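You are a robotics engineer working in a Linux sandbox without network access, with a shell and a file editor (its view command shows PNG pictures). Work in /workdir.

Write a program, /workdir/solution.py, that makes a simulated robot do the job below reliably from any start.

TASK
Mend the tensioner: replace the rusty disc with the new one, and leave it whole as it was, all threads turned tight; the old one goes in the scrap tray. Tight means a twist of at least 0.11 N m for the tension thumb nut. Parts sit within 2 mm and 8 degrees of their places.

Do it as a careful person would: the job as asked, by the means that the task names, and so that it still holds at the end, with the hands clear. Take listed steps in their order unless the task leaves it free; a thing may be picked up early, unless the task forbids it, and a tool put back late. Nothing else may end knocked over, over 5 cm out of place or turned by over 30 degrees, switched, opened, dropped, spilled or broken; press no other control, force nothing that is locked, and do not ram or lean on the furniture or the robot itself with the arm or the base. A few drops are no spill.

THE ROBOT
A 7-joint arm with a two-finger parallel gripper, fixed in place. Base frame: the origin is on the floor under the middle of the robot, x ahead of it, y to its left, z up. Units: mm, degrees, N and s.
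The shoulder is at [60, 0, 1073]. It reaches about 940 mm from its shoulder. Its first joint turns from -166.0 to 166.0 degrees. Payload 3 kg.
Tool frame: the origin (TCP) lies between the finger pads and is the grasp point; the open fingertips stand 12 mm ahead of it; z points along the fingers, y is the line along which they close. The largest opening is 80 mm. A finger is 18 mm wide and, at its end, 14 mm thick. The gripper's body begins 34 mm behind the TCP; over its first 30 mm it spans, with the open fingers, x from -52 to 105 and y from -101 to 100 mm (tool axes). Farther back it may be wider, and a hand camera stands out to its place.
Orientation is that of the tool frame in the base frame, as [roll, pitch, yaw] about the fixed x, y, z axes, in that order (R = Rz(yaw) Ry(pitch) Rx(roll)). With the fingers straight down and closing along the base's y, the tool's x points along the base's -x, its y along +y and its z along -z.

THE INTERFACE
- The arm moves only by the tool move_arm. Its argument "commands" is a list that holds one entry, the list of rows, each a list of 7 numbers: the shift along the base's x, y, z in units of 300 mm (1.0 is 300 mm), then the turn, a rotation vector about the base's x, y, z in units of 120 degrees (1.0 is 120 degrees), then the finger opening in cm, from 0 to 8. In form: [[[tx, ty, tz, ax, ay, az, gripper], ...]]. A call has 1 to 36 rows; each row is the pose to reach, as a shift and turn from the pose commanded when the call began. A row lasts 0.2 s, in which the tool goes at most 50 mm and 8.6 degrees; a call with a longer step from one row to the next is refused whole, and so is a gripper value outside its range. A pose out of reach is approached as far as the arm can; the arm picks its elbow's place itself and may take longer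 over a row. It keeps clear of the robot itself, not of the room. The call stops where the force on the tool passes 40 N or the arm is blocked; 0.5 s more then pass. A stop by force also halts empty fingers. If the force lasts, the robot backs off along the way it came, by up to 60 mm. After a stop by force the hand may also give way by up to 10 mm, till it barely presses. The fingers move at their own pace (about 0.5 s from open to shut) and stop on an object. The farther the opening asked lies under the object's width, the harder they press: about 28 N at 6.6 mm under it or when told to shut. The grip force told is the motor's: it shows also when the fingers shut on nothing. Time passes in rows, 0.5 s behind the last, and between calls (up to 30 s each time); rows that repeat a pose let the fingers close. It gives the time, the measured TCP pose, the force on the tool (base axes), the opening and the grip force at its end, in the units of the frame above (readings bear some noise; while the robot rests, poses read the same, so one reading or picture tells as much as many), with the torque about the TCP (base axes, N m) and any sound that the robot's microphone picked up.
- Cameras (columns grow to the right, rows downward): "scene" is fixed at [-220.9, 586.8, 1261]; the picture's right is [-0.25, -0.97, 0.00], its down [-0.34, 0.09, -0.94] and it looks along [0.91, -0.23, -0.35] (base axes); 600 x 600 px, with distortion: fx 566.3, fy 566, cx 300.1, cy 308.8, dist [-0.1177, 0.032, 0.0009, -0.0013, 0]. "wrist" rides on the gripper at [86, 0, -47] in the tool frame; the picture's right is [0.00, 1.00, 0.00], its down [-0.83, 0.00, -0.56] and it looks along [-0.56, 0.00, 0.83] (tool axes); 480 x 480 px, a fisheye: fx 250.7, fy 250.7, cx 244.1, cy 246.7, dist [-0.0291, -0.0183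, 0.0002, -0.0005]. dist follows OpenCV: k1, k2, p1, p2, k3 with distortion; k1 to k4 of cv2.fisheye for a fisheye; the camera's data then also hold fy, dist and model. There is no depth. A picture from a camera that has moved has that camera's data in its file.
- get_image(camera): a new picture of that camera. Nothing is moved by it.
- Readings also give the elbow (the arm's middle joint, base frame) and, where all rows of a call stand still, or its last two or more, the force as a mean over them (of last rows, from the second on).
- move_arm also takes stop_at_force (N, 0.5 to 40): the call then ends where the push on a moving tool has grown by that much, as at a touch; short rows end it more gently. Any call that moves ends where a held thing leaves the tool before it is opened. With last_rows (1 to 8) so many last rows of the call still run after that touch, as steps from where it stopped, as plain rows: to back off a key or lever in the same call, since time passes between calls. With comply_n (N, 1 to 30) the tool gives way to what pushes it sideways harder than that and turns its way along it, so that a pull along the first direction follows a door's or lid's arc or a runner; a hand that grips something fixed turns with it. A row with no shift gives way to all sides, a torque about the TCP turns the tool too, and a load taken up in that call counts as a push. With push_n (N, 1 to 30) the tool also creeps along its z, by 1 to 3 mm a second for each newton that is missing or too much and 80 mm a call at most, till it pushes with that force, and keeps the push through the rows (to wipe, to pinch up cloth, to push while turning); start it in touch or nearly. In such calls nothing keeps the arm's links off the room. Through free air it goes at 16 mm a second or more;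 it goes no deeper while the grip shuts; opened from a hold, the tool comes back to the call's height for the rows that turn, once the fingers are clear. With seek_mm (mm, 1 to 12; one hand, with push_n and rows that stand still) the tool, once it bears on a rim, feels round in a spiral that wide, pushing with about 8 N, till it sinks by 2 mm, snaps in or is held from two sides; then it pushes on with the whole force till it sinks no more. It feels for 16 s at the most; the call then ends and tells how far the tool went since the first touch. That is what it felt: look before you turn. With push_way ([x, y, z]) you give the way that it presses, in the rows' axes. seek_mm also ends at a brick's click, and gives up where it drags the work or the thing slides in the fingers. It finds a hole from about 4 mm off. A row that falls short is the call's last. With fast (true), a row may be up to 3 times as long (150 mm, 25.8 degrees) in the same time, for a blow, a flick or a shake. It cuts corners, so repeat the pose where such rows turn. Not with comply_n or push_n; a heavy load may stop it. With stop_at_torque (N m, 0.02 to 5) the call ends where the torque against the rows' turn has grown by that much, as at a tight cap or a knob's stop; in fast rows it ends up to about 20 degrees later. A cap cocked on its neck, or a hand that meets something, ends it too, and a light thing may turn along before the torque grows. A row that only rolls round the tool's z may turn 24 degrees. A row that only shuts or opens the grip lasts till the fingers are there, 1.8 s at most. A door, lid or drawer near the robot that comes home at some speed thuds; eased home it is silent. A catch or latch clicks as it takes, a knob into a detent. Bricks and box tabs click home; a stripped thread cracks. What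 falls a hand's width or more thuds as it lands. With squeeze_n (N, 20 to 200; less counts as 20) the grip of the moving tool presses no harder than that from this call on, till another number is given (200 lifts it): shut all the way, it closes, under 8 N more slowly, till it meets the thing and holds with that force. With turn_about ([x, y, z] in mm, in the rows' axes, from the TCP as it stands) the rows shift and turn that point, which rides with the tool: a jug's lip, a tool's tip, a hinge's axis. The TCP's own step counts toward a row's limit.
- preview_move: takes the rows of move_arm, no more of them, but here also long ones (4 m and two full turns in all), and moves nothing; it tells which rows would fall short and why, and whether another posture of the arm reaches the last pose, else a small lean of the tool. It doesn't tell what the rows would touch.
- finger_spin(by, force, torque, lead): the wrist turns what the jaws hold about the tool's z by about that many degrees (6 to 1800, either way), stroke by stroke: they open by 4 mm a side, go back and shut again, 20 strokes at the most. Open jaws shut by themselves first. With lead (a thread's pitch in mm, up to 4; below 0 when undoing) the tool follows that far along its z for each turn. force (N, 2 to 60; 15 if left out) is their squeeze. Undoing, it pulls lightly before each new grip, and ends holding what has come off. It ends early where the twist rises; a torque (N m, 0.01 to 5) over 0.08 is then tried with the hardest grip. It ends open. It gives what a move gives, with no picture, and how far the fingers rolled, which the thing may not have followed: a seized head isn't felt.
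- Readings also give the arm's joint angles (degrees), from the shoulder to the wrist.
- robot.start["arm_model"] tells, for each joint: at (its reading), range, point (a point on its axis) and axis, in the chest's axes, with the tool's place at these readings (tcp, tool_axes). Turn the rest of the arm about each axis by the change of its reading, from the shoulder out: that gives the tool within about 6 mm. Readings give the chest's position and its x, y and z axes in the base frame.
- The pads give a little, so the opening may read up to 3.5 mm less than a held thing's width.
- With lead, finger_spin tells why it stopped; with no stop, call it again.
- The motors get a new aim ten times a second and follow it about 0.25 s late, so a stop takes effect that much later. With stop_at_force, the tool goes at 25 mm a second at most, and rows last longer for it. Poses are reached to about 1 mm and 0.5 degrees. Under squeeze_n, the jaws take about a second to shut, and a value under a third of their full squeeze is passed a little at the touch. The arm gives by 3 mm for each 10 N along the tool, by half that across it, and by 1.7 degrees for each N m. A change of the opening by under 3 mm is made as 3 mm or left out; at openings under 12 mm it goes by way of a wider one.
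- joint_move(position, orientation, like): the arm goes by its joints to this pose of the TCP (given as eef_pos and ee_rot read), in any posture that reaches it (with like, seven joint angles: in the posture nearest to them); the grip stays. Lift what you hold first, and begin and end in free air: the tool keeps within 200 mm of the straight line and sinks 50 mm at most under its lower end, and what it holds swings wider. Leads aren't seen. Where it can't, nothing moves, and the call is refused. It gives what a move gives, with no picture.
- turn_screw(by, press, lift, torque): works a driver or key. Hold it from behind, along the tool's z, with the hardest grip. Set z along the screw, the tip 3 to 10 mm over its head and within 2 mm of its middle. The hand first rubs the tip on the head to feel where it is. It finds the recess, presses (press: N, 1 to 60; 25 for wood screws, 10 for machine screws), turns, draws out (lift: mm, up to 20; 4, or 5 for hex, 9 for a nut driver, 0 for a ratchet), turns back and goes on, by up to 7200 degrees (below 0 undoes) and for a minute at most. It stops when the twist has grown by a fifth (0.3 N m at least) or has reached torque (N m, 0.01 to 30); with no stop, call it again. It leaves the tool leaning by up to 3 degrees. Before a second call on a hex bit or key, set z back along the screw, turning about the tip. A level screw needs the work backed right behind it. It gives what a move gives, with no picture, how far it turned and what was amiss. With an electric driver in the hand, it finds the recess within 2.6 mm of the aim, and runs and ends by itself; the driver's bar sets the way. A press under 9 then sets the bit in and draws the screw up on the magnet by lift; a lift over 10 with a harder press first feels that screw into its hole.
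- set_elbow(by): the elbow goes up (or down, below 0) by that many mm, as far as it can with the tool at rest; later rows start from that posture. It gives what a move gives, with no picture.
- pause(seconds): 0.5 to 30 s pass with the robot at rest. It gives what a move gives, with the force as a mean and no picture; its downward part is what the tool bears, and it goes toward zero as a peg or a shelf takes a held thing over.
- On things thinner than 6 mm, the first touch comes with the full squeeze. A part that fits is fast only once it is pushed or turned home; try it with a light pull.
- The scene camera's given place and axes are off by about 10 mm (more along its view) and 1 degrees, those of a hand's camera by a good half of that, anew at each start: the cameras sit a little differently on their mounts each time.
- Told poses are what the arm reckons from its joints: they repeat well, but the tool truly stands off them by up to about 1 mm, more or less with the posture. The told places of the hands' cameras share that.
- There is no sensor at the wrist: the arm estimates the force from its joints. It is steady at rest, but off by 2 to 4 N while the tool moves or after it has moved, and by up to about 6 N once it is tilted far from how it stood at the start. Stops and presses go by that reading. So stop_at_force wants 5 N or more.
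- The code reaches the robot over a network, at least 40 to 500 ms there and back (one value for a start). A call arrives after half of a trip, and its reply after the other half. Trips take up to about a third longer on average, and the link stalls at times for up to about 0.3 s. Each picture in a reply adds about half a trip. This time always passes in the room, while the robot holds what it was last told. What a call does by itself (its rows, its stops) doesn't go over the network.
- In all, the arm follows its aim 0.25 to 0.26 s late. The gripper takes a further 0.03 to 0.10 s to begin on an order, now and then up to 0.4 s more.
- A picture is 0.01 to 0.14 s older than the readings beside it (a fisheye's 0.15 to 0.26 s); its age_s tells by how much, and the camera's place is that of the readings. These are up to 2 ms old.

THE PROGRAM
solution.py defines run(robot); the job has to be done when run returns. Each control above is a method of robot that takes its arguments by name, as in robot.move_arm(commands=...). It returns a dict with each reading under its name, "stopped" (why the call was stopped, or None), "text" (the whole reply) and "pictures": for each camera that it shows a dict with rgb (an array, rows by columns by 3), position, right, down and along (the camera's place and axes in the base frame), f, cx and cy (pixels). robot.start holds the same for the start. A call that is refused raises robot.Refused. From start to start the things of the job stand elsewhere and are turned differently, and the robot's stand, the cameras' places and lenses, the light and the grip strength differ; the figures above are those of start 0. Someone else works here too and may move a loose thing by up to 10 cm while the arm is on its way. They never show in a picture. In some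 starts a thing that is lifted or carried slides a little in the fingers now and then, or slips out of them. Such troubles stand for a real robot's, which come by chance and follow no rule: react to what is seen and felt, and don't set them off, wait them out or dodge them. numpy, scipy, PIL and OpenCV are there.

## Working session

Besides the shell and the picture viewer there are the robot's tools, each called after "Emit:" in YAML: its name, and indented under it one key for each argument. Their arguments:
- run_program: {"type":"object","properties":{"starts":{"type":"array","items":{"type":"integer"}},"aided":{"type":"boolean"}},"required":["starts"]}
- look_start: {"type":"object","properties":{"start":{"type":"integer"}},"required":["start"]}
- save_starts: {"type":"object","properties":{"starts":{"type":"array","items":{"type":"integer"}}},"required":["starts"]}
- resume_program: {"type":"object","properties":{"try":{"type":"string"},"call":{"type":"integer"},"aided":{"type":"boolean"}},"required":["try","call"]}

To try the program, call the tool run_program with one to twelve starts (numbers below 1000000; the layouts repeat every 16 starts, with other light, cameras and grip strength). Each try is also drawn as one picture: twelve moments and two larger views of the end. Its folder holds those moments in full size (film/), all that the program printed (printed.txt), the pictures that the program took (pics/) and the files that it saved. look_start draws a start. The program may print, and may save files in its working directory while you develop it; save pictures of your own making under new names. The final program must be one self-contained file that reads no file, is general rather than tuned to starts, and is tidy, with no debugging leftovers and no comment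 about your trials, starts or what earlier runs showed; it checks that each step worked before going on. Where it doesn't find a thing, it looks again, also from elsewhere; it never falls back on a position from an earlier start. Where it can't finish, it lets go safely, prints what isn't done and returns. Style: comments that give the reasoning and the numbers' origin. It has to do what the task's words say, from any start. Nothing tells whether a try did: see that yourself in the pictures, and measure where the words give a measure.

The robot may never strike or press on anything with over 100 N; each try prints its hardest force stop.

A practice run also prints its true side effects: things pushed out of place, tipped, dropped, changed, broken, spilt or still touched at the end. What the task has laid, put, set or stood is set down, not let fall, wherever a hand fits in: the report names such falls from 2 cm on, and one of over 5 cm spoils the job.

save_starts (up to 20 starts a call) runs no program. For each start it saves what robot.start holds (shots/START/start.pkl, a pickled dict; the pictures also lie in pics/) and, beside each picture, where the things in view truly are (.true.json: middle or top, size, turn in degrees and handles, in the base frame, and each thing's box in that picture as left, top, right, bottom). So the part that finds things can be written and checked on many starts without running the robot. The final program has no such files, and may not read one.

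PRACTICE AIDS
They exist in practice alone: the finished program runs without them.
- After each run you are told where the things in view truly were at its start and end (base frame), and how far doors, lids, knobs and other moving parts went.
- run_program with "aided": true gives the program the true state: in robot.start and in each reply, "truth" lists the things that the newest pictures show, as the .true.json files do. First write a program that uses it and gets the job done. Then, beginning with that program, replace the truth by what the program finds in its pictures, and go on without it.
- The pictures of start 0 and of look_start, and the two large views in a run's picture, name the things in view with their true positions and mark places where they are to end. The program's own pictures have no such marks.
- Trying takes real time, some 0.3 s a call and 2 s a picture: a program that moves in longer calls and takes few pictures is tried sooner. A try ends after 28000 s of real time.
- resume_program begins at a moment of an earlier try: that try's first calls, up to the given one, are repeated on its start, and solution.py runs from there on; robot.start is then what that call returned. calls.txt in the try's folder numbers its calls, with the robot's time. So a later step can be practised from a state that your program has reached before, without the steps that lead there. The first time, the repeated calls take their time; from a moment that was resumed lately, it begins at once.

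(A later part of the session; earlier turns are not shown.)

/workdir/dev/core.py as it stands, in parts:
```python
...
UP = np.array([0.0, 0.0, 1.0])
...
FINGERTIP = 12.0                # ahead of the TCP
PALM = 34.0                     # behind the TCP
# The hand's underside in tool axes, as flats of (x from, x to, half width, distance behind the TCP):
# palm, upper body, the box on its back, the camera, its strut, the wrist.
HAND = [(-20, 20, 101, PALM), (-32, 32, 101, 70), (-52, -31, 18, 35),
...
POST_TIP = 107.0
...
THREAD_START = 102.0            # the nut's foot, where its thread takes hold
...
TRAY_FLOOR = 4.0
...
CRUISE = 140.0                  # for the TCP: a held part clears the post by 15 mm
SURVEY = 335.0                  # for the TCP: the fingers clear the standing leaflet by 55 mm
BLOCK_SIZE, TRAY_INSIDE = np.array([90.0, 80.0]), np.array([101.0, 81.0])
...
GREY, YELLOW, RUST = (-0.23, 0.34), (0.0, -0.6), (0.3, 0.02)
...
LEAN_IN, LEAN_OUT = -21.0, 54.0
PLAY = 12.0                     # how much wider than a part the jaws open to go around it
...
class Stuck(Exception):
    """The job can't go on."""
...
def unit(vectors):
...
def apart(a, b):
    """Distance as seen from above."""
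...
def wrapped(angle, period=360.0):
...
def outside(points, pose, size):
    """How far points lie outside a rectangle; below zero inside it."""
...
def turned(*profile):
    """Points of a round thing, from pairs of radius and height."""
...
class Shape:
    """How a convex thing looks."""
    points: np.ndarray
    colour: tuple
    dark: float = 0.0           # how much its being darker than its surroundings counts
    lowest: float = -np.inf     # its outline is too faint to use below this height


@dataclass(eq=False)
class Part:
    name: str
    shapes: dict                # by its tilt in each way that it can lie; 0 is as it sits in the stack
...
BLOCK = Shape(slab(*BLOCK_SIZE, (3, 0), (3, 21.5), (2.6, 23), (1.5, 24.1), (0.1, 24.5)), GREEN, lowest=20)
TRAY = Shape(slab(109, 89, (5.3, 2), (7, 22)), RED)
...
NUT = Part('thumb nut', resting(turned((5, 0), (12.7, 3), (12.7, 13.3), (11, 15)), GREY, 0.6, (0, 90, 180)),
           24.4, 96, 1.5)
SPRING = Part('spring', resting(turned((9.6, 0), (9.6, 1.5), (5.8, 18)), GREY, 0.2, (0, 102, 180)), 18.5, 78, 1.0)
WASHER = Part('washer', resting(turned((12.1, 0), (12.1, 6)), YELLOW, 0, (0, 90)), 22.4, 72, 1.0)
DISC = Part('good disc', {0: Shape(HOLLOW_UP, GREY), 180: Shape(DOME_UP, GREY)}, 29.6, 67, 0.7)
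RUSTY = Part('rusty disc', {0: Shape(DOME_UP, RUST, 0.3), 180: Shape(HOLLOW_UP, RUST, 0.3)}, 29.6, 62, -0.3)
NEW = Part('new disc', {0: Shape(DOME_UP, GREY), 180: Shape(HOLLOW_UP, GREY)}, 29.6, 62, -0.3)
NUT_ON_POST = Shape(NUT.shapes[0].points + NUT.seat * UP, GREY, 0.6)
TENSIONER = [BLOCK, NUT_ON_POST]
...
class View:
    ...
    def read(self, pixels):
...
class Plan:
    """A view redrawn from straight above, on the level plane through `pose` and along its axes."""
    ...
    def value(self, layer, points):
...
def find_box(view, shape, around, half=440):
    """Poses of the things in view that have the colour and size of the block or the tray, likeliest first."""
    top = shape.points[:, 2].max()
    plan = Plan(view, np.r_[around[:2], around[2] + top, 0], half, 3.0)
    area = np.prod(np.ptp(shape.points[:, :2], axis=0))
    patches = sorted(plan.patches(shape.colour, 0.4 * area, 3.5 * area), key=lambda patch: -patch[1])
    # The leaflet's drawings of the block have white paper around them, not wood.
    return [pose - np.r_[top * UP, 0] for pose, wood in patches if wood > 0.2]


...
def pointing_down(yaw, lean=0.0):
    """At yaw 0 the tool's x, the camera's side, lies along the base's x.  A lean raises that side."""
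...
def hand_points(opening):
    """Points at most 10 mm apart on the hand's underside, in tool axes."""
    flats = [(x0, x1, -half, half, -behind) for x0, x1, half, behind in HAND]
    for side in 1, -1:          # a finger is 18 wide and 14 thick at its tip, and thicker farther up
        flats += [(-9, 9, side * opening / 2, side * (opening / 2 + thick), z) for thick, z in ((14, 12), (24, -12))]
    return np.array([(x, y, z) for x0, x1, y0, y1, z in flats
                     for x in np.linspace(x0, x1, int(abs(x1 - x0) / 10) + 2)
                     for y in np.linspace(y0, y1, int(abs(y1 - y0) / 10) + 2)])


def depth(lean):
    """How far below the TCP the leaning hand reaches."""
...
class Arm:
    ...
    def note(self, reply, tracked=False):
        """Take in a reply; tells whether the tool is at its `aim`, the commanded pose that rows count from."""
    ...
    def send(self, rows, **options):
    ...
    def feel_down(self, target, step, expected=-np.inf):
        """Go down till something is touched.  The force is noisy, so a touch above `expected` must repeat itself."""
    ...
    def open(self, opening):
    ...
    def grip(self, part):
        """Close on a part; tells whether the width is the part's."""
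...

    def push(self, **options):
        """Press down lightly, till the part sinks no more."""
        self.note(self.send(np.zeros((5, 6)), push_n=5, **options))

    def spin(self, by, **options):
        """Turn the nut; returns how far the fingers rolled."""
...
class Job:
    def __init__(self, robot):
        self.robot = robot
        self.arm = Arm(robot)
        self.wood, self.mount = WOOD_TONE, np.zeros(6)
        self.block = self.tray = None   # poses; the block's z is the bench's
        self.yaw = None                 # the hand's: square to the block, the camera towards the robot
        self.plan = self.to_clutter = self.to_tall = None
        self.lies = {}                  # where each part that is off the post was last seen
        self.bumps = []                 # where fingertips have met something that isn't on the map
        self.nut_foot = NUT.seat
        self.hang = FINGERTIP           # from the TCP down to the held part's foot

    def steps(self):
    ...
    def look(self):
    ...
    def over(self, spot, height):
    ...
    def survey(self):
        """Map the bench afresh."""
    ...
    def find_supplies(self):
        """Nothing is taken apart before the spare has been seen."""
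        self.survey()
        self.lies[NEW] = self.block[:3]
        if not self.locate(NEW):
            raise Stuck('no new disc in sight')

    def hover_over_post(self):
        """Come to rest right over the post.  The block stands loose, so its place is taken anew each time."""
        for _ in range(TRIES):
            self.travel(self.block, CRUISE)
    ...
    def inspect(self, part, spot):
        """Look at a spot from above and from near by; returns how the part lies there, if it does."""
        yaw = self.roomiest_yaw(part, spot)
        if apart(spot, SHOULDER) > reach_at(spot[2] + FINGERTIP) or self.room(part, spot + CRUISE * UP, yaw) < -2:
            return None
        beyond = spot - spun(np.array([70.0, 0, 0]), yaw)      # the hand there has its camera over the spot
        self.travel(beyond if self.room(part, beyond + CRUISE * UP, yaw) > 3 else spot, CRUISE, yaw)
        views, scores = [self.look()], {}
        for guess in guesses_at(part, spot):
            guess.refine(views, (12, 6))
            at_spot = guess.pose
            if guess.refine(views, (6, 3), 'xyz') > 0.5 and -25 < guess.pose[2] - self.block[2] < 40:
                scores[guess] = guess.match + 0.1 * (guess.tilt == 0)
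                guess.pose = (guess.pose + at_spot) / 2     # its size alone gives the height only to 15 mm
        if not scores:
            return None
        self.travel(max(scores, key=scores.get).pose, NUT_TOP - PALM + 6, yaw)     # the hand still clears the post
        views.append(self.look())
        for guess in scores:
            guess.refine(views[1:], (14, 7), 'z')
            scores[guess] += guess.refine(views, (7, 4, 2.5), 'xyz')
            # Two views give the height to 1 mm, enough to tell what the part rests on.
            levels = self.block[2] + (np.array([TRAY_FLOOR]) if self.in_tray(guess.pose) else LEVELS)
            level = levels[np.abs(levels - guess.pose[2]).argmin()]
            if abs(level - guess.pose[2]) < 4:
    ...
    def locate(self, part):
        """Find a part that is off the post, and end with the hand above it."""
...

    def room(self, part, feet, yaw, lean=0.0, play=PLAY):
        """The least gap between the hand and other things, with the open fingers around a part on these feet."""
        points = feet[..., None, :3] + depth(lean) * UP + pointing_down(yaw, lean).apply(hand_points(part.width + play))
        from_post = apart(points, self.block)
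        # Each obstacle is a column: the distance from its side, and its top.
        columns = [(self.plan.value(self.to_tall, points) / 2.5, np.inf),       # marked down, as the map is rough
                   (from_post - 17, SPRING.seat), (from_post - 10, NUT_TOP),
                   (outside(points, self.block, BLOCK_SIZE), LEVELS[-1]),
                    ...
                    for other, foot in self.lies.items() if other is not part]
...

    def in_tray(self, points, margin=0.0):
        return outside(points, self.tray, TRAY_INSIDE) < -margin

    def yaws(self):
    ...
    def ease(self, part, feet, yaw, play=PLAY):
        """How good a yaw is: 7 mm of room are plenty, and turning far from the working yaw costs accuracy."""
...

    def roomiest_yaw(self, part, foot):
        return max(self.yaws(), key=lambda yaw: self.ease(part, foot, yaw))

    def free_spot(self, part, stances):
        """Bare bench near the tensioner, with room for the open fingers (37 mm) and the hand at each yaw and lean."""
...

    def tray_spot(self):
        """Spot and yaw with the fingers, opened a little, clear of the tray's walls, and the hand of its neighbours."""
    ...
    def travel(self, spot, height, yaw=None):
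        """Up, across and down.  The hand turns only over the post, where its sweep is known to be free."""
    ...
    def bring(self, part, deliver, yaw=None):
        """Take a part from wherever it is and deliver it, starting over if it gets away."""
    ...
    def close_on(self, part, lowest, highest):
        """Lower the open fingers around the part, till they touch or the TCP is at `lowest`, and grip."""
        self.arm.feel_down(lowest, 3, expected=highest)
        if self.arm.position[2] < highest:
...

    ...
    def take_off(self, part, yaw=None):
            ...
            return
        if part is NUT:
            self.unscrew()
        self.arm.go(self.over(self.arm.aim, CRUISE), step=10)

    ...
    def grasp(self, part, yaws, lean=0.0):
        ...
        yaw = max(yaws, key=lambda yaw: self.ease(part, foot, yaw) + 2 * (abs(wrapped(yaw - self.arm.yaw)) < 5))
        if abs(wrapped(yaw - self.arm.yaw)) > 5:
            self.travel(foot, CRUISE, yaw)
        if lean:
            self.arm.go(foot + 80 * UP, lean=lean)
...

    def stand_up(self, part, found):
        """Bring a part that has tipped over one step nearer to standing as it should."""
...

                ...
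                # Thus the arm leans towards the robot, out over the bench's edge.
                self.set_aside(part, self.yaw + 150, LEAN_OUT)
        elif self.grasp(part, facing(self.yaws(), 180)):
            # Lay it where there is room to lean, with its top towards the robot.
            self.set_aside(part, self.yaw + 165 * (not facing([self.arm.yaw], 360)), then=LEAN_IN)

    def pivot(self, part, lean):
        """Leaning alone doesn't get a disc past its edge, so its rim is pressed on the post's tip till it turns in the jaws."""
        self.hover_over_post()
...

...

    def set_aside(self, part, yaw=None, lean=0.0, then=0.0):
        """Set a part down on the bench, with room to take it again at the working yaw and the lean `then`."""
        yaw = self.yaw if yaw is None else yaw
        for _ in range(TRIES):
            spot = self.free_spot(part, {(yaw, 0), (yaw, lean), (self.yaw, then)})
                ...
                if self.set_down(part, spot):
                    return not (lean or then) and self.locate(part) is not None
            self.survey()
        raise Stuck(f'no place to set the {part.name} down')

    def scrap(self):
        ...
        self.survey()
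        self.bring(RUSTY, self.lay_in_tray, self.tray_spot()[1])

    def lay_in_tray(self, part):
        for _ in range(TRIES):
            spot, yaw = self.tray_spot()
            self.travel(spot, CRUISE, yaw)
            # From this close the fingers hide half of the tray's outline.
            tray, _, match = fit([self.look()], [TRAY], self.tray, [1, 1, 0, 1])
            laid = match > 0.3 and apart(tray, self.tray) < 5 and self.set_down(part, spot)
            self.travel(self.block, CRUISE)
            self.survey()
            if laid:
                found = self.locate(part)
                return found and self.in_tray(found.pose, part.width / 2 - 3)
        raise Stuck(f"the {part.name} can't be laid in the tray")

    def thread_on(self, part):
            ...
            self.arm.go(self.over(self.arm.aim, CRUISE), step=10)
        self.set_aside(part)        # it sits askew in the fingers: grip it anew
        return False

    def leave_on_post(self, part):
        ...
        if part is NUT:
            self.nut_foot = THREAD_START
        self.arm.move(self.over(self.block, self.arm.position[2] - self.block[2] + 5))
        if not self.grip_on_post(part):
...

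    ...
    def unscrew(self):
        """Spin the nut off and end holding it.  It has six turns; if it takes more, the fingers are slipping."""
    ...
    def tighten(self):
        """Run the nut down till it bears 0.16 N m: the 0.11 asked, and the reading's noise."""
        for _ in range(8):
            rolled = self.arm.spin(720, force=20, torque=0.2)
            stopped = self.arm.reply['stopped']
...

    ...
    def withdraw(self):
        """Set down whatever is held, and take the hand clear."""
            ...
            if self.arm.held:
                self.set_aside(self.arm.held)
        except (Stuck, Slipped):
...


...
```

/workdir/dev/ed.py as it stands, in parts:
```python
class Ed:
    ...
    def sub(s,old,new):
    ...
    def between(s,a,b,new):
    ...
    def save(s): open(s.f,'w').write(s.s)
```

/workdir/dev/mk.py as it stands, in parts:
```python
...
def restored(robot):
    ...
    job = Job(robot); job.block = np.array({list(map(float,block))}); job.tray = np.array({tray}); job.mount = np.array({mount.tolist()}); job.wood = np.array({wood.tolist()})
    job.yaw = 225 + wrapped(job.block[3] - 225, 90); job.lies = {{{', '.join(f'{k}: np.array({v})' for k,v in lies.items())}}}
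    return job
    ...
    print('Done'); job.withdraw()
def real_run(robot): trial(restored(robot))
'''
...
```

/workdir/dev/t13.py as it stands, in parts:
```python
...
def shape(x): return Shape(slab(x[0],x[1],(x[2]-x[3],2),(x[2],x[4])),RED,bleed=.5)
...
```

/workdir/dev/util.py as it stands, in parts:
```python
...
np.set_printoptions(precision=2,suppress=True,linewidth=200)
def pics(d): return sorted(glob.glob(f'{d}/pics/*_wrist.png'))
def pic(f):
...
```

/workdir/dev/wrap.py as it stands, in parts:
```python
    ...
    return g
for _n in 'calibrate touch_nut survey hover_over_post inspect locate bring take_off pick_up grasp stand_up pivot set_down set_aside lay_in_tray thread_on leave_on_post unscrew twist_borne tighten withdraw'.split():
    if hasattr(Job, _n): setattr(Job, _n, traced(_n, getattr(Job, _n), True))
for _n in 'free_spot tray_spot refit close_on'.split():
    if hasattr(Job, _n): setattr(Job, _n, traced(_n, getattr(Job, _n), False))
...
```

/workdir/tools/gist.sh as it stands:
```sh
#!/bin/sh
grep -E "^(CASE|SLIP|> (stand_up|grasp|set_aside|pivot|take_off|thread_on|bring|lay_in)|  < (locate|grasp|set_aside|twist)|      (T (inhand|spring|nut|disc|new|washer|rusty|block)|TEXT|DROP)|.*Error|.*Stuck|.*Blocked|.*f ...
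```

```bash
cd /workdir; export OMP_NUM_THREADS=1; python - <<'E'
import sys; sys.path.insert(0,'dev')
from util import *
ims=[]
for d,ks in (('runs/031_start21',(72,73,74)),('runs/031_start20',(48,56,57)),('runs/031_start25',(91,95,96))):
    P=pics(d); row=[]
    for k in ks:
        im=cv2.imread(P[k])[::-1,::-1][150:470,80:400]
        row.append(cv2.resize(im,(420,420),interpolation=cv2.INTER_CUBIC))
    ims.append(np.hstack(row))
cv2.imwrite('view/a.png',np.vstack(ims))
E
```

```text
(no output)
```

View /workdir/view/a.png

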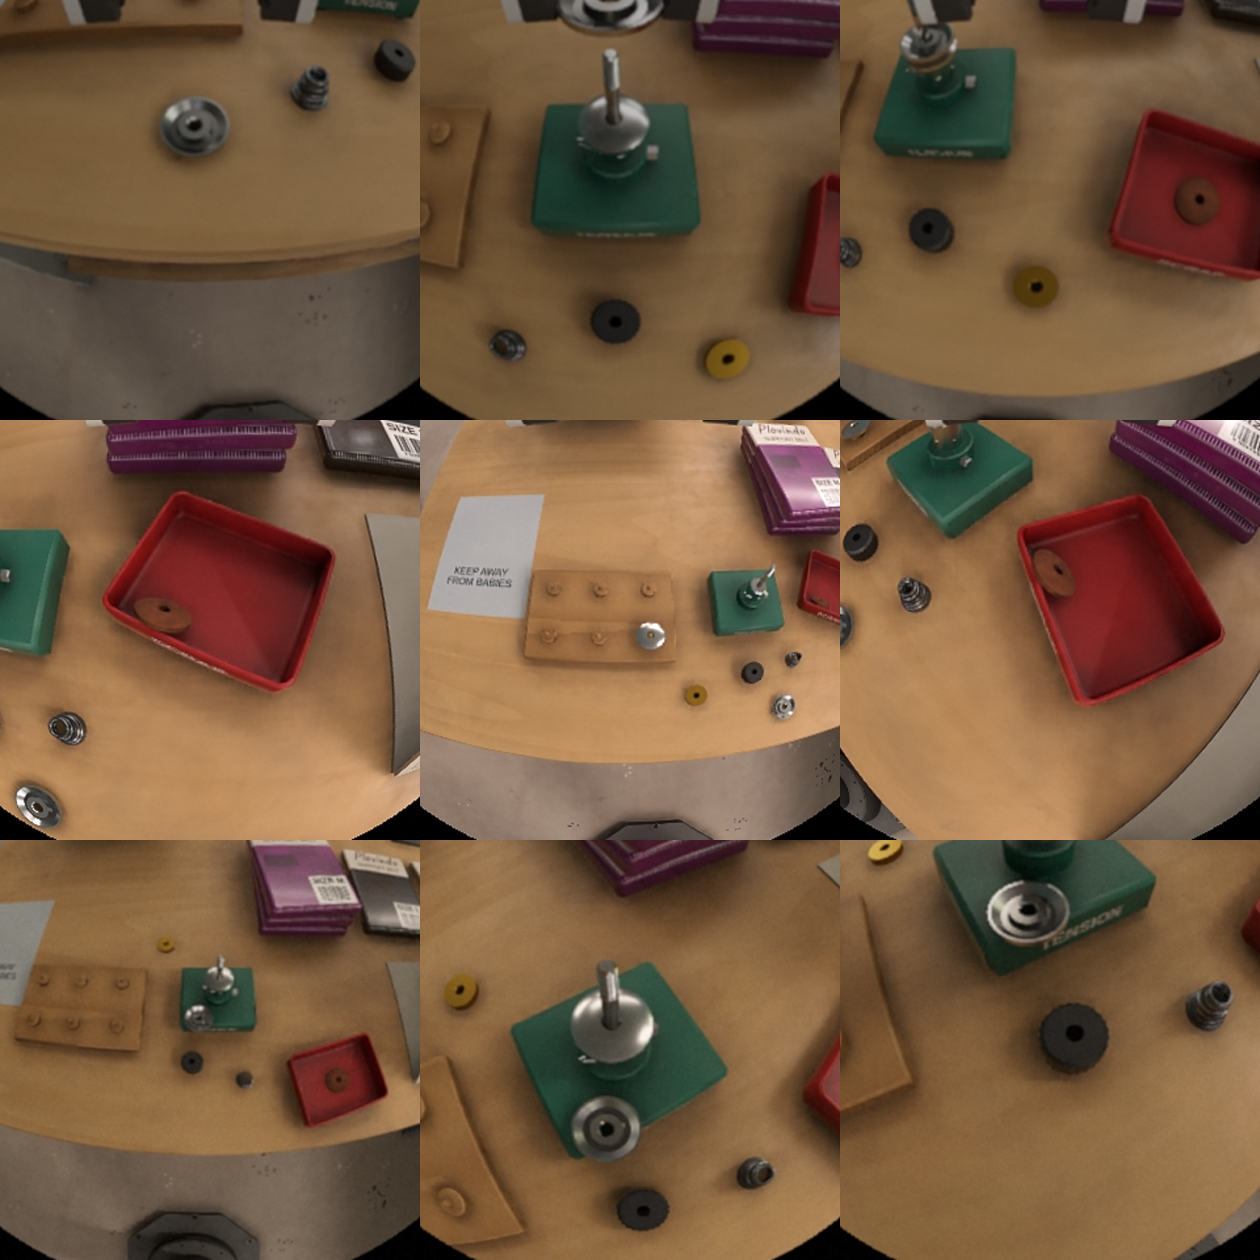

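```bash
cd /workdir; ls runs/031_start21/pics | grep png | wc -l;  ls runs/031_start21/pics | grep png | sed -n '1,6p;70,80p' | tr '\n' ' '; grep -c " picture " runs/031_start21/log.txt; ls runs/031_start21/pics | grep png | tail -3
```

```text
177
000_scene.png 000_wrist.png 005_wrist.png 008_wrist.png 012_wrist.png 015_wrist.png 337_wrist.png 340_wrist.png 349_wrist.png 363_wrist.png 366_wrist.png 375_wrist.png 389_wrist.png 393_wrist.png 408_wrist.png 412_wrist.png 416_wrist.png 175
990_wrist.png
993_wrist.png
999_wrist.png
```

```bash
cd /workdir; export OMP_NUM_THREADS=1; sed -i "s|def pics(d): return sorted(glob.glob(f'{d}/pics/\*_wrist.png'))|def pics(d): return sorted(glob.glob(f'{d}/pics/*_wrist.png'), key=lambda f: int(f.split('/')[-1].split('_')[0]))|" dev/util.py; python - <<'E'
import sys; sys.path.insert(0,'dev')
from util import *
ims=[]
for d,ks in (('runs/031_start21',(71,73,74)),('runs/031_start21',(76,77,83))):
    P=pics(d); row=[]
    for k in ks:
        im=cv2.imread(P[k])[::-1,::-1][150:470,80:400]
        row.append(cv2.resize(im,(420,420),interpolation=cv2.INTER_CUBIC))
    ims.append(np.hstack(row))
cv2.imwrite('view/a.png',np.vstack(ims))
E
```

```text
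(no output)
```

View /workdir/view/a.png

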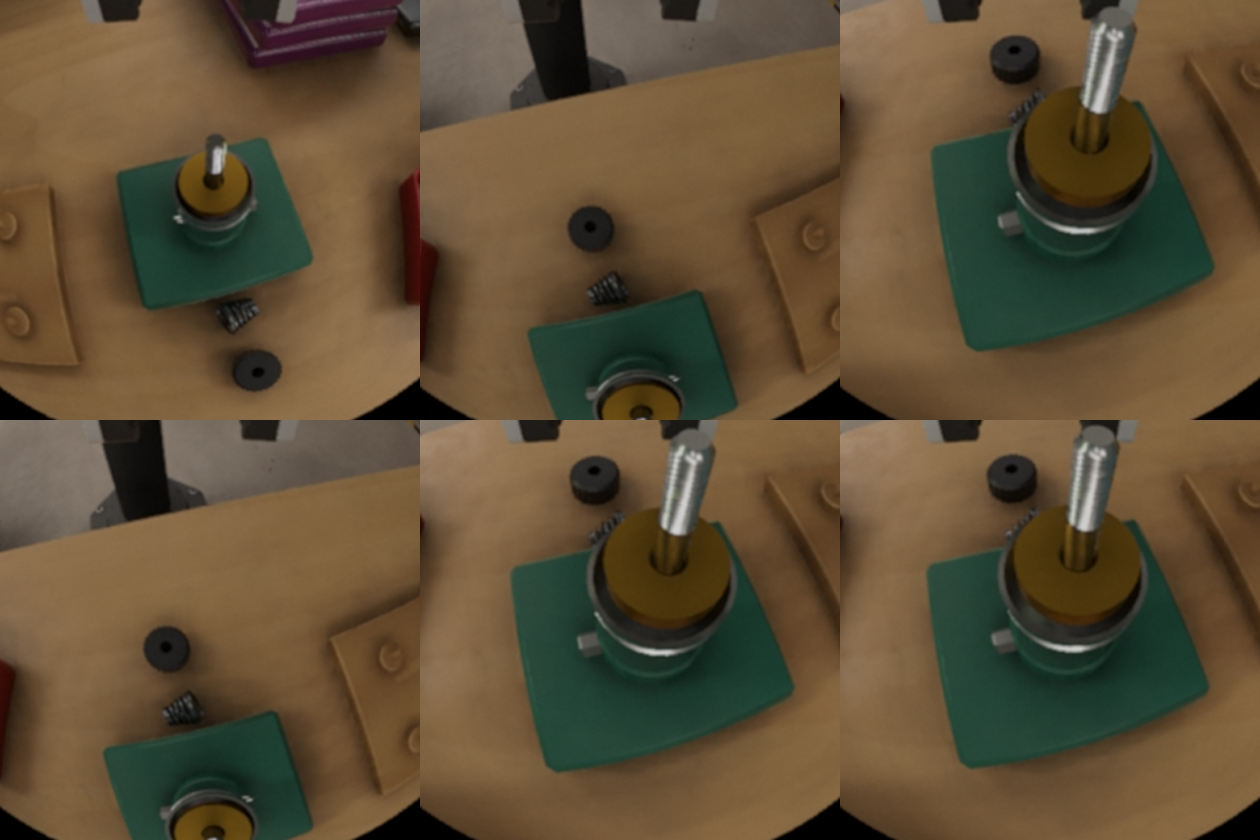

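```bash
cd /workdir
for d in runs/01[4579]_start*; do if grep -q slipped $d/printed.txt 2>/dev/null; then echo "== $d: $(grep slipped $d/printed.txt | cut -c5-18 | tr '\n' '|')"; grep -B1 -A4 -E "left the tool|slipped|slid" $d/log.txt | grep -E "left the tool|slid|inspect" | cut -c1-150 | head -8; fi; done
```

```text
== runs/017_start19: new disc slipp|
    #189 t=443.7 move_a 9  p=[524.4, 479.4, 960.3] r=[-179.8, -0.2, -165.1] w=23.5 F=[-0.1, -0.1, 0.1] Tz=-0.15  stopped in row 8: the held thing left
== runs/019_start37: washer slipped|thumb nut slip|
    #253 t=562.4 move_a 27 {'stop_at_force': 7.0} p=[541.4, 540.7, 929.8] r=[-179.9, -0.1, -135.3] w=15.1 F=[0.3, 0.6, -0.3] Tz=0.06  stopped in row 1
    #311 t=647.4 move_a 13  p=[477.6, 475.0, 902.8] r=[180.0, 0.1, -135.3] w=17.3 F=[0.0, 0.0, 0.6] Tz=-0.1  stopped in row 3: the held thing left the
== runs/019_start38: good disc slip|
    #128 t=427.8 move_a 12  p=[394.7, 488.8, 959.7] r=[-179.9, 0.1, -134.8] w=22.8 F=[2.5, 1.3, 0.5] Tz=-0.21  stopped in row 5: the held thing left t
== runs/019_start39: thumb nut slip|good disc slip|
    #65 t=282.7 move_a 10  p=[442.6, 511.4, 945.5] r=[-179.8, 0.0, -135.0] w=16.3 F=[-0.5, 0.7, 0.0] Tz=0.24  stopped in row 7: the held thing left th
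    #234 t=553.0 move_a 17  p=[506.1, 575.3, 959.2] r=[180.0, -0.1, -135.1] w=22.8 F=[-0.7, -1.1, 0.6] Tz=0.07  stopped in row 17: the held thing left
== runs/019_start41: good disc slip|
    #128 t=413.1 move_a 13  p=[478.5, 387.0, 960.2] r=[-179.9, 0.1, -134.3] w=22.6 F=[0.0, 0.0, 1.5] Tz=0.04  stopped in row 4: the held thing left th
```

```bash
cd /workdir; export OMP_NUM_THREADS=1; cp dev/core.py dev/core_031.py; cat dev/ed.py; cat > /tmp/e1.py <<'E'
import sys; sys.path.insert(0,'dev')
from ed import Ed
e=Ed()
e.sub('''SURVEY = 335.0 ''','''CLOSE_UP = 83.0                 # for the TCP: the palm clears the nut by 6 mm
SURVEY = 335.0 ''')
e.sub('''PALM = 34.0                     # behind the TCP
''','''PALM = 34.0                     # behind the TCP
LENS = np.array([86.0, 0.0, -47.0])     # the hand camera, in tool axes
''')
e.sub('''NUT_ON_POST = Shape''','''PARTS = [NUT, SPRING, WASHER, DISC, RUSTY, NEW]
NUT_ON_POST = Shape''')
e.sub('''    lowest: float = -np.inf     # its outline is too faint to use below this height
''','''    lowest: float = -np.inf     # its outline is too faint to use below this height

    @property
    def height(self):
        return self.points[:, 2].max()
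''')
e.sub('''    top = shape.points[:, 2].max()
    plan = Plan(view, np.r_[around[:2], around[2] + top, 0], half, 3.0)''','''    plan = Plan(view, np.r_[around[:2], around[2] + shape.height, 0], half, 3.0)''')
e.sub('''np.r_[top * UP, 0] for pose''','''np.r_[shape.height * UP, 0] for pose''')
e.sub('''Points at most 10 mm apart''','''Points at most 5 mm apart''')
e.sub('''int(abs(x1 - x0) / 10)''','''int(abs(x1 - x0) / 5)''')
e.sub('''int(abs(y1 - y0) / 10)''','''int(abs(y1 - y0) / 5)''')
e.sub('''    def push(self, **options):
        """Press down lightly, till the part sinks no more."""
        self.note(self.send(np.zeros((5, 6)), push_n=5, **options))
''','''    def push(self, shift=np.zeros(3), **options):
        """Keep pressing down lightly, on the spot or through a shift."""
        shifts = np.linspace(np.zeros(3), shift, 5 + int(np.linalg.norm(shift) / 3))
        self.note(self.send(np.c_[shifts / 300, 0 * shifts], push_n=5, **options))
''')
e.sub('''        self.nut_foot = NUT.seat
        self.hang''','''        self.nut_foot, self.nut_threaded = NUT.seat, True
        self.hang''')
e.sub('''        yaw = self.roomiest_yaw(part, spot)
''','''        yaw = self.viewing_yaw(part, spot)
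''')
e.sub('''NUT_TOP - PALM + 6, yaw)     # the hand still clears the post''','''CLOSE_UP, yaw)''')
e.between('''    def room(self, part''','''    def in_tray(self''','''    def clearance(self, part, points):
        """The gap between each point and the nearest thing other than this part."""
        from_post = apart(points, self.block)
        # Each thing is a column: the distance from its side, and its top.
        columns = [(self.plan.value(self.to_tall, points) / 2.5, np.inf),       # marked down, as the map is rough
                   (from_post - 7, POST_TIP),       # fattened, or it would pass between the hand's points
                   (from_post - 17, RUSTY.seat),    # the boss under the stack
                   (outside(points, self.block, BLOCK_SIZE), BLOCK.height),
                   (np.abs(outside(points, self.tray, TRAY_INSIDE + 4)) - 2, TRAY.height)]
        for other in set(PARTS) - {part}:
            foot = self.lies.get(other, self.over(self.block, other.seat))
            top = foot[2] - self.block[2] + other.shapes[0].height
            columns.append((apart(points, foot) - other.width / 2 - 2, top))
        columns += [(apart(points, bump) - 5, bump[2] - self.block[2]) for bump in self.bumps]
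        return np.min([np.maximum(side, points[..., 2] - self.block[2] - top) for side, top in columns], 0)

    def room(self, part, feet, yaw, lean=0.0, play=PLAY):
        """The hand's clearance, with the open fingers around a part on these feet."""
        hand = depth(lean) * UP + pointing_down(yaw, lean).apply(hand_points(part.width + play))
        return self.clearance(part, feet[..., None, :3] + hand).min(-1)

''')
e.between('''    def roomiest_yaw(''','''    def free_spot(''','''    def viewing_yaw(self, part, foot):
        """A yaw with room to hover over the part and a clear line of sight; if possible, good for gripping, too."""
        def merit(yaw):
            tcp = self.over(foot, CLOSE_UP)
            sight = np.linspace(foot[:3], tcp + pointing_down(yaw).apply(LENS), 20)[4:]
            free = min(self.clearance(part, sight).min(), self.room(part, tcp - FINGERTIP * UP, yaw), 7)
            return 3 * free + self.ease(part, foot, yaw)

        return max(self.yaws(), key=merit)

''')
e.sub('''        self.arm.feel_down(lowest, 3, expected=highest)''','''        self.arm.feel_down(lowest, 2, expected=highest)''')
e.sub('''        if part is NUT:
            self.unscrew()''','''        if part is NUT and self.nut_threaded:       # turned back while it only rests there, it would drag the block
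            self.unscrew()''')
e.sub('''                self.nut_foot = THREAD_START
                if not self.arm.grip(NUT):''','''                self.nut_foot, self.nut_threaded = THREAD_START, False
                if not self.arm.grip(NUT):''')
e.sub('''        for _ in range(8):
            rolled = self.arm.spin(720''','''        self.nut_threaded = True
        for _ in range(8):
            rolled = self.arm.spin(720''')
e.sub('''        if abs(wrapped(yaw - self.arm.yaw)) > 5:
            self.travel(foot, CRUISE, yaw)
        if lean:''','''        if self.bumps and self.room(part, foot, yaw, lean) < 2:
            self.drag(part)
            return False
        if abs(wrapped(yaw - self.arm.yaw)) > 5:
            self.travel(foot, CRUISE, yaw)
        if lean:''')
e.sub('''    def stand_up(self, part, found):''','''    def drag(self, part):
        """With the shut fingertips on its top, slide a part out of a place that is too tight to grip it in."""
        self.bumps = []
        foot = self.lies[part]
        ends = foot + turned((14, 0), (25, 0), (40, 0))[::2]
        if outside(foot, self.block, BLOCK_SIZE) < 0:       # over the base's edge it would fall
            ends = ends[outside(ends, self.block, BLOCK_SIZE) < -4]
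        gaps = self.clearance(part, np.linspace(foot, ends, 6) + 25 * UP * 0 + 12 * UP)
        end = ends[np.argmax(gaps[-1] + 3 * gaps.min(0))]
        # The tips start a little ahead of the part's middle, which gives the hand more room.
        way = np.linspace(foot + 4 * unit(end - foot), end, 5) + 5 * UP
        yaw = max(self.yaws(), key=lambda yaw: self.ease(part, way, yaw, -part.width).min())
        self.arm.open(0)
        self.travel(way[0], CRUISE, yaw)
        self.arm.feel_down(foot + (FINGERTIP + 30) * UP, 5)
        self.arm.feel_down(way[0] + (FINGERTIP - 3) * UP, 1.5)
        self.arm.push(end - foot)
        self.lies[part] = end

    def stand_up(self, part, found):''')
e.sub('''np.linspace(foot, ends, 6) + 25 * UP * 0 + 12 * UP)''','''np.linspace(foot, ends, 6))''')
e.sub('''self.set_aside(part, self.yaw + 150, LEAN_OUT)''','''self.put_down(part, self.yaw + 150, LEAN_OUT)''')
e.sub('''self.set_aside(part, self.yaw + 165''','''self.put_down(part, self.yaw + 165''')
e.sub('''        """Leaning alone doesn't get a disc past its edge, so its rim is pressed on the post's tip till it turns in the jaws."""''',
'''        """Leaning alone doesn't get a disc past its edge, so turn it in the jaws: press its rim on the post's tip."""''')
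e.sub('''    def set_aside(self, part, yaw=None, lean=0.0, then=0.0):
        """Set a part down on the bench, with room to take it again at the working yaw and the lean `then`."""
        yaw = self.yaw if yaw is None else yaw
''','''    def put_down(self, part, yaw, lean=0.0, then=0.0):
        """Set a part down on bare bench, with room to take it again at the working yaw and the lean `then`."""
''')
e.sub('''                    return not (lean or then) and self.locate(part) is not None
            self.survey()
        raise Stuck(f'no place to set the {part.name} down')
''','''                    return
            self.survey()
        raise Stuck(f'no place to set the {part.name} down')

    def set_aside(self, part):
        self.put_down(part, self.yaw)
        return self.locate(part) is not None
''')
e.sub('''        self.set_aside(part)        # it sits askew''','''        self.put_down(part, self.yaw)       # it sits askew''')
e.sub('''                self.set_aside(self.arm.held)''','''                self.put_down(self.arm.held, self.yaw)''')
e.sub('''        self.bring(RUSTY, self.lay_in_tray, self.tray_spot()[1])
''','''        try:
            self.bring(RUSTY, self.lay_in_tray, self.tray_spot()[1])
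        except Stuck:
            if self.arm.held or not self.rust_in_tray():
                raise

    def rust_in_tray(self):
        """A disc that leans on the tray's wall can't be told by its outline, but by its colour."""
        spot, yaw = self.tray_spot()
        self.travel(spot, CRUISE, yaw)
        plan = Plan(self.look(), self.tray + np.r_[12 * UP, 0], 80, 1.0)
        patches = [pose for pose, _ in plan.patches(RUST, 150, 1200) if self.in_tray(pose)]
        if patches:
            self.lies[RUSTY] = self.over(patches[0], TRAY_FLOOR)
        return bool(patches)
''')
e.save()
E
python /tmp/e1.py; sed -i "s/stand_up pivot set_down set_aside/stand_up drag pivot set_down put_down set_aside rust_in_tray/; s/'free_spot tray_spot refit close_on'/'free_spot tray_spot refit close_on viewing_yaw'/" dev/wrap.py; sed -i 's/stand_up|grasp|set_aside/stand_up|drag|put_down|rust_in_tray|grasp|set_aside/' tools/gist.sh; python -m pyflakes dev/core.py 2>&1 | head; awk 'length>120{print FILENAME": "FNR": "length}' dev/core.py
```

```text
class Ed:
    def __init__(s,f='/workdir/dev/core.py'): s.f=f; s.s=open(f).read()
    def sub(s,old,new):
        assert s.s.count(old)==1,(s.s.count(old),old); s.s=s.s.replace(old,new)
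    def between(s,a,b,new):
        assert s.s.count(a)==1,(s.s.count(a),a)
        i=s.s.index(a); j=s.s.index(b,i); s.s=s.s[:i]+new+s.s[j:]
    def save(s): open(s.f,'w').write(s.s)
python3.13: No module named pyflakes
```

```bash
cd /workdir; export OMP_NUM_THREADS=1; cat > /tmp/e2.py <<'E'
import sys; sys.path.insert(0,'dev')
from ed import Ed
e=Ed()
e.sub('''    def clearance(self, part, points):
        """The gap between each point and the nearest thing other than this part."""
        from_post = apart(points, self.block)
        # Each thing is a column: the distance from its side, and its top.
''','''    def columns(self, part, points):
        """All things but this part, each as an upright column: the points' distance from its side, and its top."""
        from_post = apart(points, self.block)
''')
e.sub('''        columns += [(apart(points, bump) - 5, bump[2] - self.block[2]) for bump in self.bumps]
        return np.min([np.maximum(side, points[..., 2] - self.block[2] - top) for side, top in columns], 0)
''','''        return columns + [(apart(points, bump) - 5, bump[2] - self.block[2]) for bump in self.bumps]

    def clearance(self, part, points):
        heights = points[..., 2] - self.block[2]
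        return np.min([np.maximum(side, heights - top) for side, top in self.columns(part, points)], 0)
''')
e.sub('''        gaps = self.clearance(part, np.linspace(foot, ends, 6))
''','''        gaps = np.min([side for side, top in self.columns(part, np.linspace(foot, ends, 6))
                       if top > foot[2] - self.block[2] + 2], 0)
''')
e.save()
s=open('dev/mk.py').read()
s=s.replace("job.yaw = 225 +", "job.nut_threaded = False; job.yaw = 225 +")
s=s.replace('def real_run(robot): trial', '''def one(job, name, part=None, spot=None):
    if part: job.lies[part] = np.r_[spot, job.block[2]]
    job.arm.open(45); job.survey(); dict(job.steps())[name](); print('Done', name); job.withdraw()
def real_run(robot): trial''')
open('dev/mk.py','w').write(s)
E
python /tmp/e2.py
for s in 25 30 26 21 20; do n=$(grep -n DROP runs/031_start$s/log.txt | tail -1 | cut -d: -f1); echo $s; tail -n +$n runs/031_start$s/log.txt | grep -E "^    #" | head -2 | cut -c1-110; done
cat > dev/x_case.py <<'E'

def trial(job): one(job, 'fit the good disc', DISC, [600, 440])
E
python dev/mk.py runs/031_start30 228 dev/x_case.py
```

```text
25
    #485 t=931.4 move_a 3  p=[466.5, 428.2, 873.0] r=[179.6, 0.3, -14.7] ez=1314 w=37.8 F=[1.0, -1.3, 1.3] Tz=
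    #487 t=933.6 move_a 3  p=[466.6, 428.1, 873.2] r=[179.6, 0.3, -14.7] ez=1315 w=22.7 F=[1.1, -1.3, 1.2] Tz=
30
    #224 t=555.9 move_a 14  p=[606.2, 454.7, 960.7] r=[179.9, 0.1, -135.6] ez=1284 w=36.7 F=[-0.3, 0.4, 0.8] T
    #226 t=558.6 move_a 3  p=[606.1, 454.3, 961.0] r=[179.9, 0.2, -135.6] ez=1284 w=22.8 F=[-1.2, -0.1, 0.5] T
26
    #411 t=1012.9 move_a 3  p=[518.9, 445.7, 959.7] r=[180.0, 0.0, 14.8] ez=1320 w=25.5 F=[0.4, -1.8, -1.0] Tz
    #413 t=1016.1 move_a 3  p=[519.0, 445.6, 959.7] r=[180.0, 0.0, 14.8] ez=1320 w=12.5 F=[0.3, -1.9, -0.9] Tz
21
    #445 t=915.7 move_a 12  p=[505.6, 529.6, 959.3] r=[180.0, -0.3, -135.1] ez=1296 w=25.5 F=[-2.3, -2.0, 0.1]
    #447 t=918.3 move_a 3  p=[505.4, 529.6, 959.2] r=[180.0, -0.2, -135.1] ez=1297 w=12.3 F=[-2.2, -2.0, 0.1] 
20
    #267 t=605.9 move_a 7  p=[679.7, 413.9, 960.3] r=[179.9, 0.1, -134.4] ez=1243 w=36.5 F=[0.9, 2.0, 2.3] Tz=
    #269 t=608.5 move_a 3  p=[680.5, 413.9, 959.8] r=[-180.0, 0.0, -134.5] ez=1242 w=22.4 F=[1.4, 1.5, 2.2] Tz
[613.7, 470.5, 821.0, 134.6] [741.9, 377.5, 821.0, 135.8] {'NUT': [549.5, 406.4, 821.0], 'SPRING': [612.4, 370.6, 821.0], 'WASHER': [492.4, 434.7, 821.0], 'RUSTY': [731.1, 387.0, 825.0]}
```

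```bash
cd /workdir; export OMP_NUM_THREADS=1; python dev/mk.py runs/031_start30 226 dev/x_case.py
```

```text
[613.7, 470.5, 821.0, 134.6] [741.9, 377.5, 821.0, 135.8] {'NUT': [549.5, 406.4, 821.0], 'SPRING': [612.4, 370.6, 821.0], 'WASHER': [492.4, 434.7, 821.0], 'RUSTY': [731.1, 387.0, 825.0]}
```

Emit:
resume_program:
  try: "031_start30"
  call: 226
  aided: true

```text
start 30: the program ran to its end; ended at 763 s after 109 calls; force stops 0; side effects: none; picture: runs/033_start30/film.png
truly, at the start (base frame, mm): disc middle [497.0, 528.0, 842.0], turned -45.0 degrees; disc middle [612.0, 470.0, 889.0], turned -45.0 degrees; release washer middle [612.0, 470.0, 895.0], turned -45.0 degrees; beehive spring middle [612.0, 470.0, 907.0], turned -45.0 degrees; tension thumb nut middle [612.0, 470.0, 923.0], turned -45.0 degrees; rusty disc middle [612.0, 470.0, 884.0], turned -45.0 degrees; scrap tray top [740.0, 379.0, 824.0], turned -45.0 degrees
truly, at the end (base frame, mm): disc middle [612.0, 470.0, 884.0], turned -45.0 degrees; disc middle [612.0, 471.0, 889.0], turned -53.0 degrees; release washer middle [491.0, 434.0, 823.0], turned -45.0 degrees; beehive spring middle [611.0, 370.0, 829.0], turned -45.0 degrees; tension thumb nut middle [548.0, 406.0, 827.0], turned -46.0 degrees; rusty disc middle [730.0, 387.0, 826.0], turned -45.0 degrees; scrap tray top [740.0, 379.0, 824.0], turned -45.0 degrees; tensioner block middle [612.0, 470.0, 874.0], turned -45.0 degrees; scrap tray middle [740.0, 379.0, 832.0], turned -45.0 degrees; pegboard middle [477.0, 590.0, 833.0], turned -45.0 degrees; belt pack middle [849.0, 523.0, 875.0], turned -39.0 degrees; belt pack middle [849.0, 523.0, 853.0], turned -42.0 degrees; belt pack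 middle [849.0, 523.0, 831.0], turned -45.0 degrees; polythene tube middle [424.0, 778.0, 820.0], its own corners [[301.0, 760.0, 820.0], [407.0, 654.0, 820.0], [548.0, 795.0, 820.0], [442.0, 902.0, 820.0]], 100% lying open; belt pack middle [976.0, 396.0, 831.0], turned -49.0 degrees
Done fit the good disc
```

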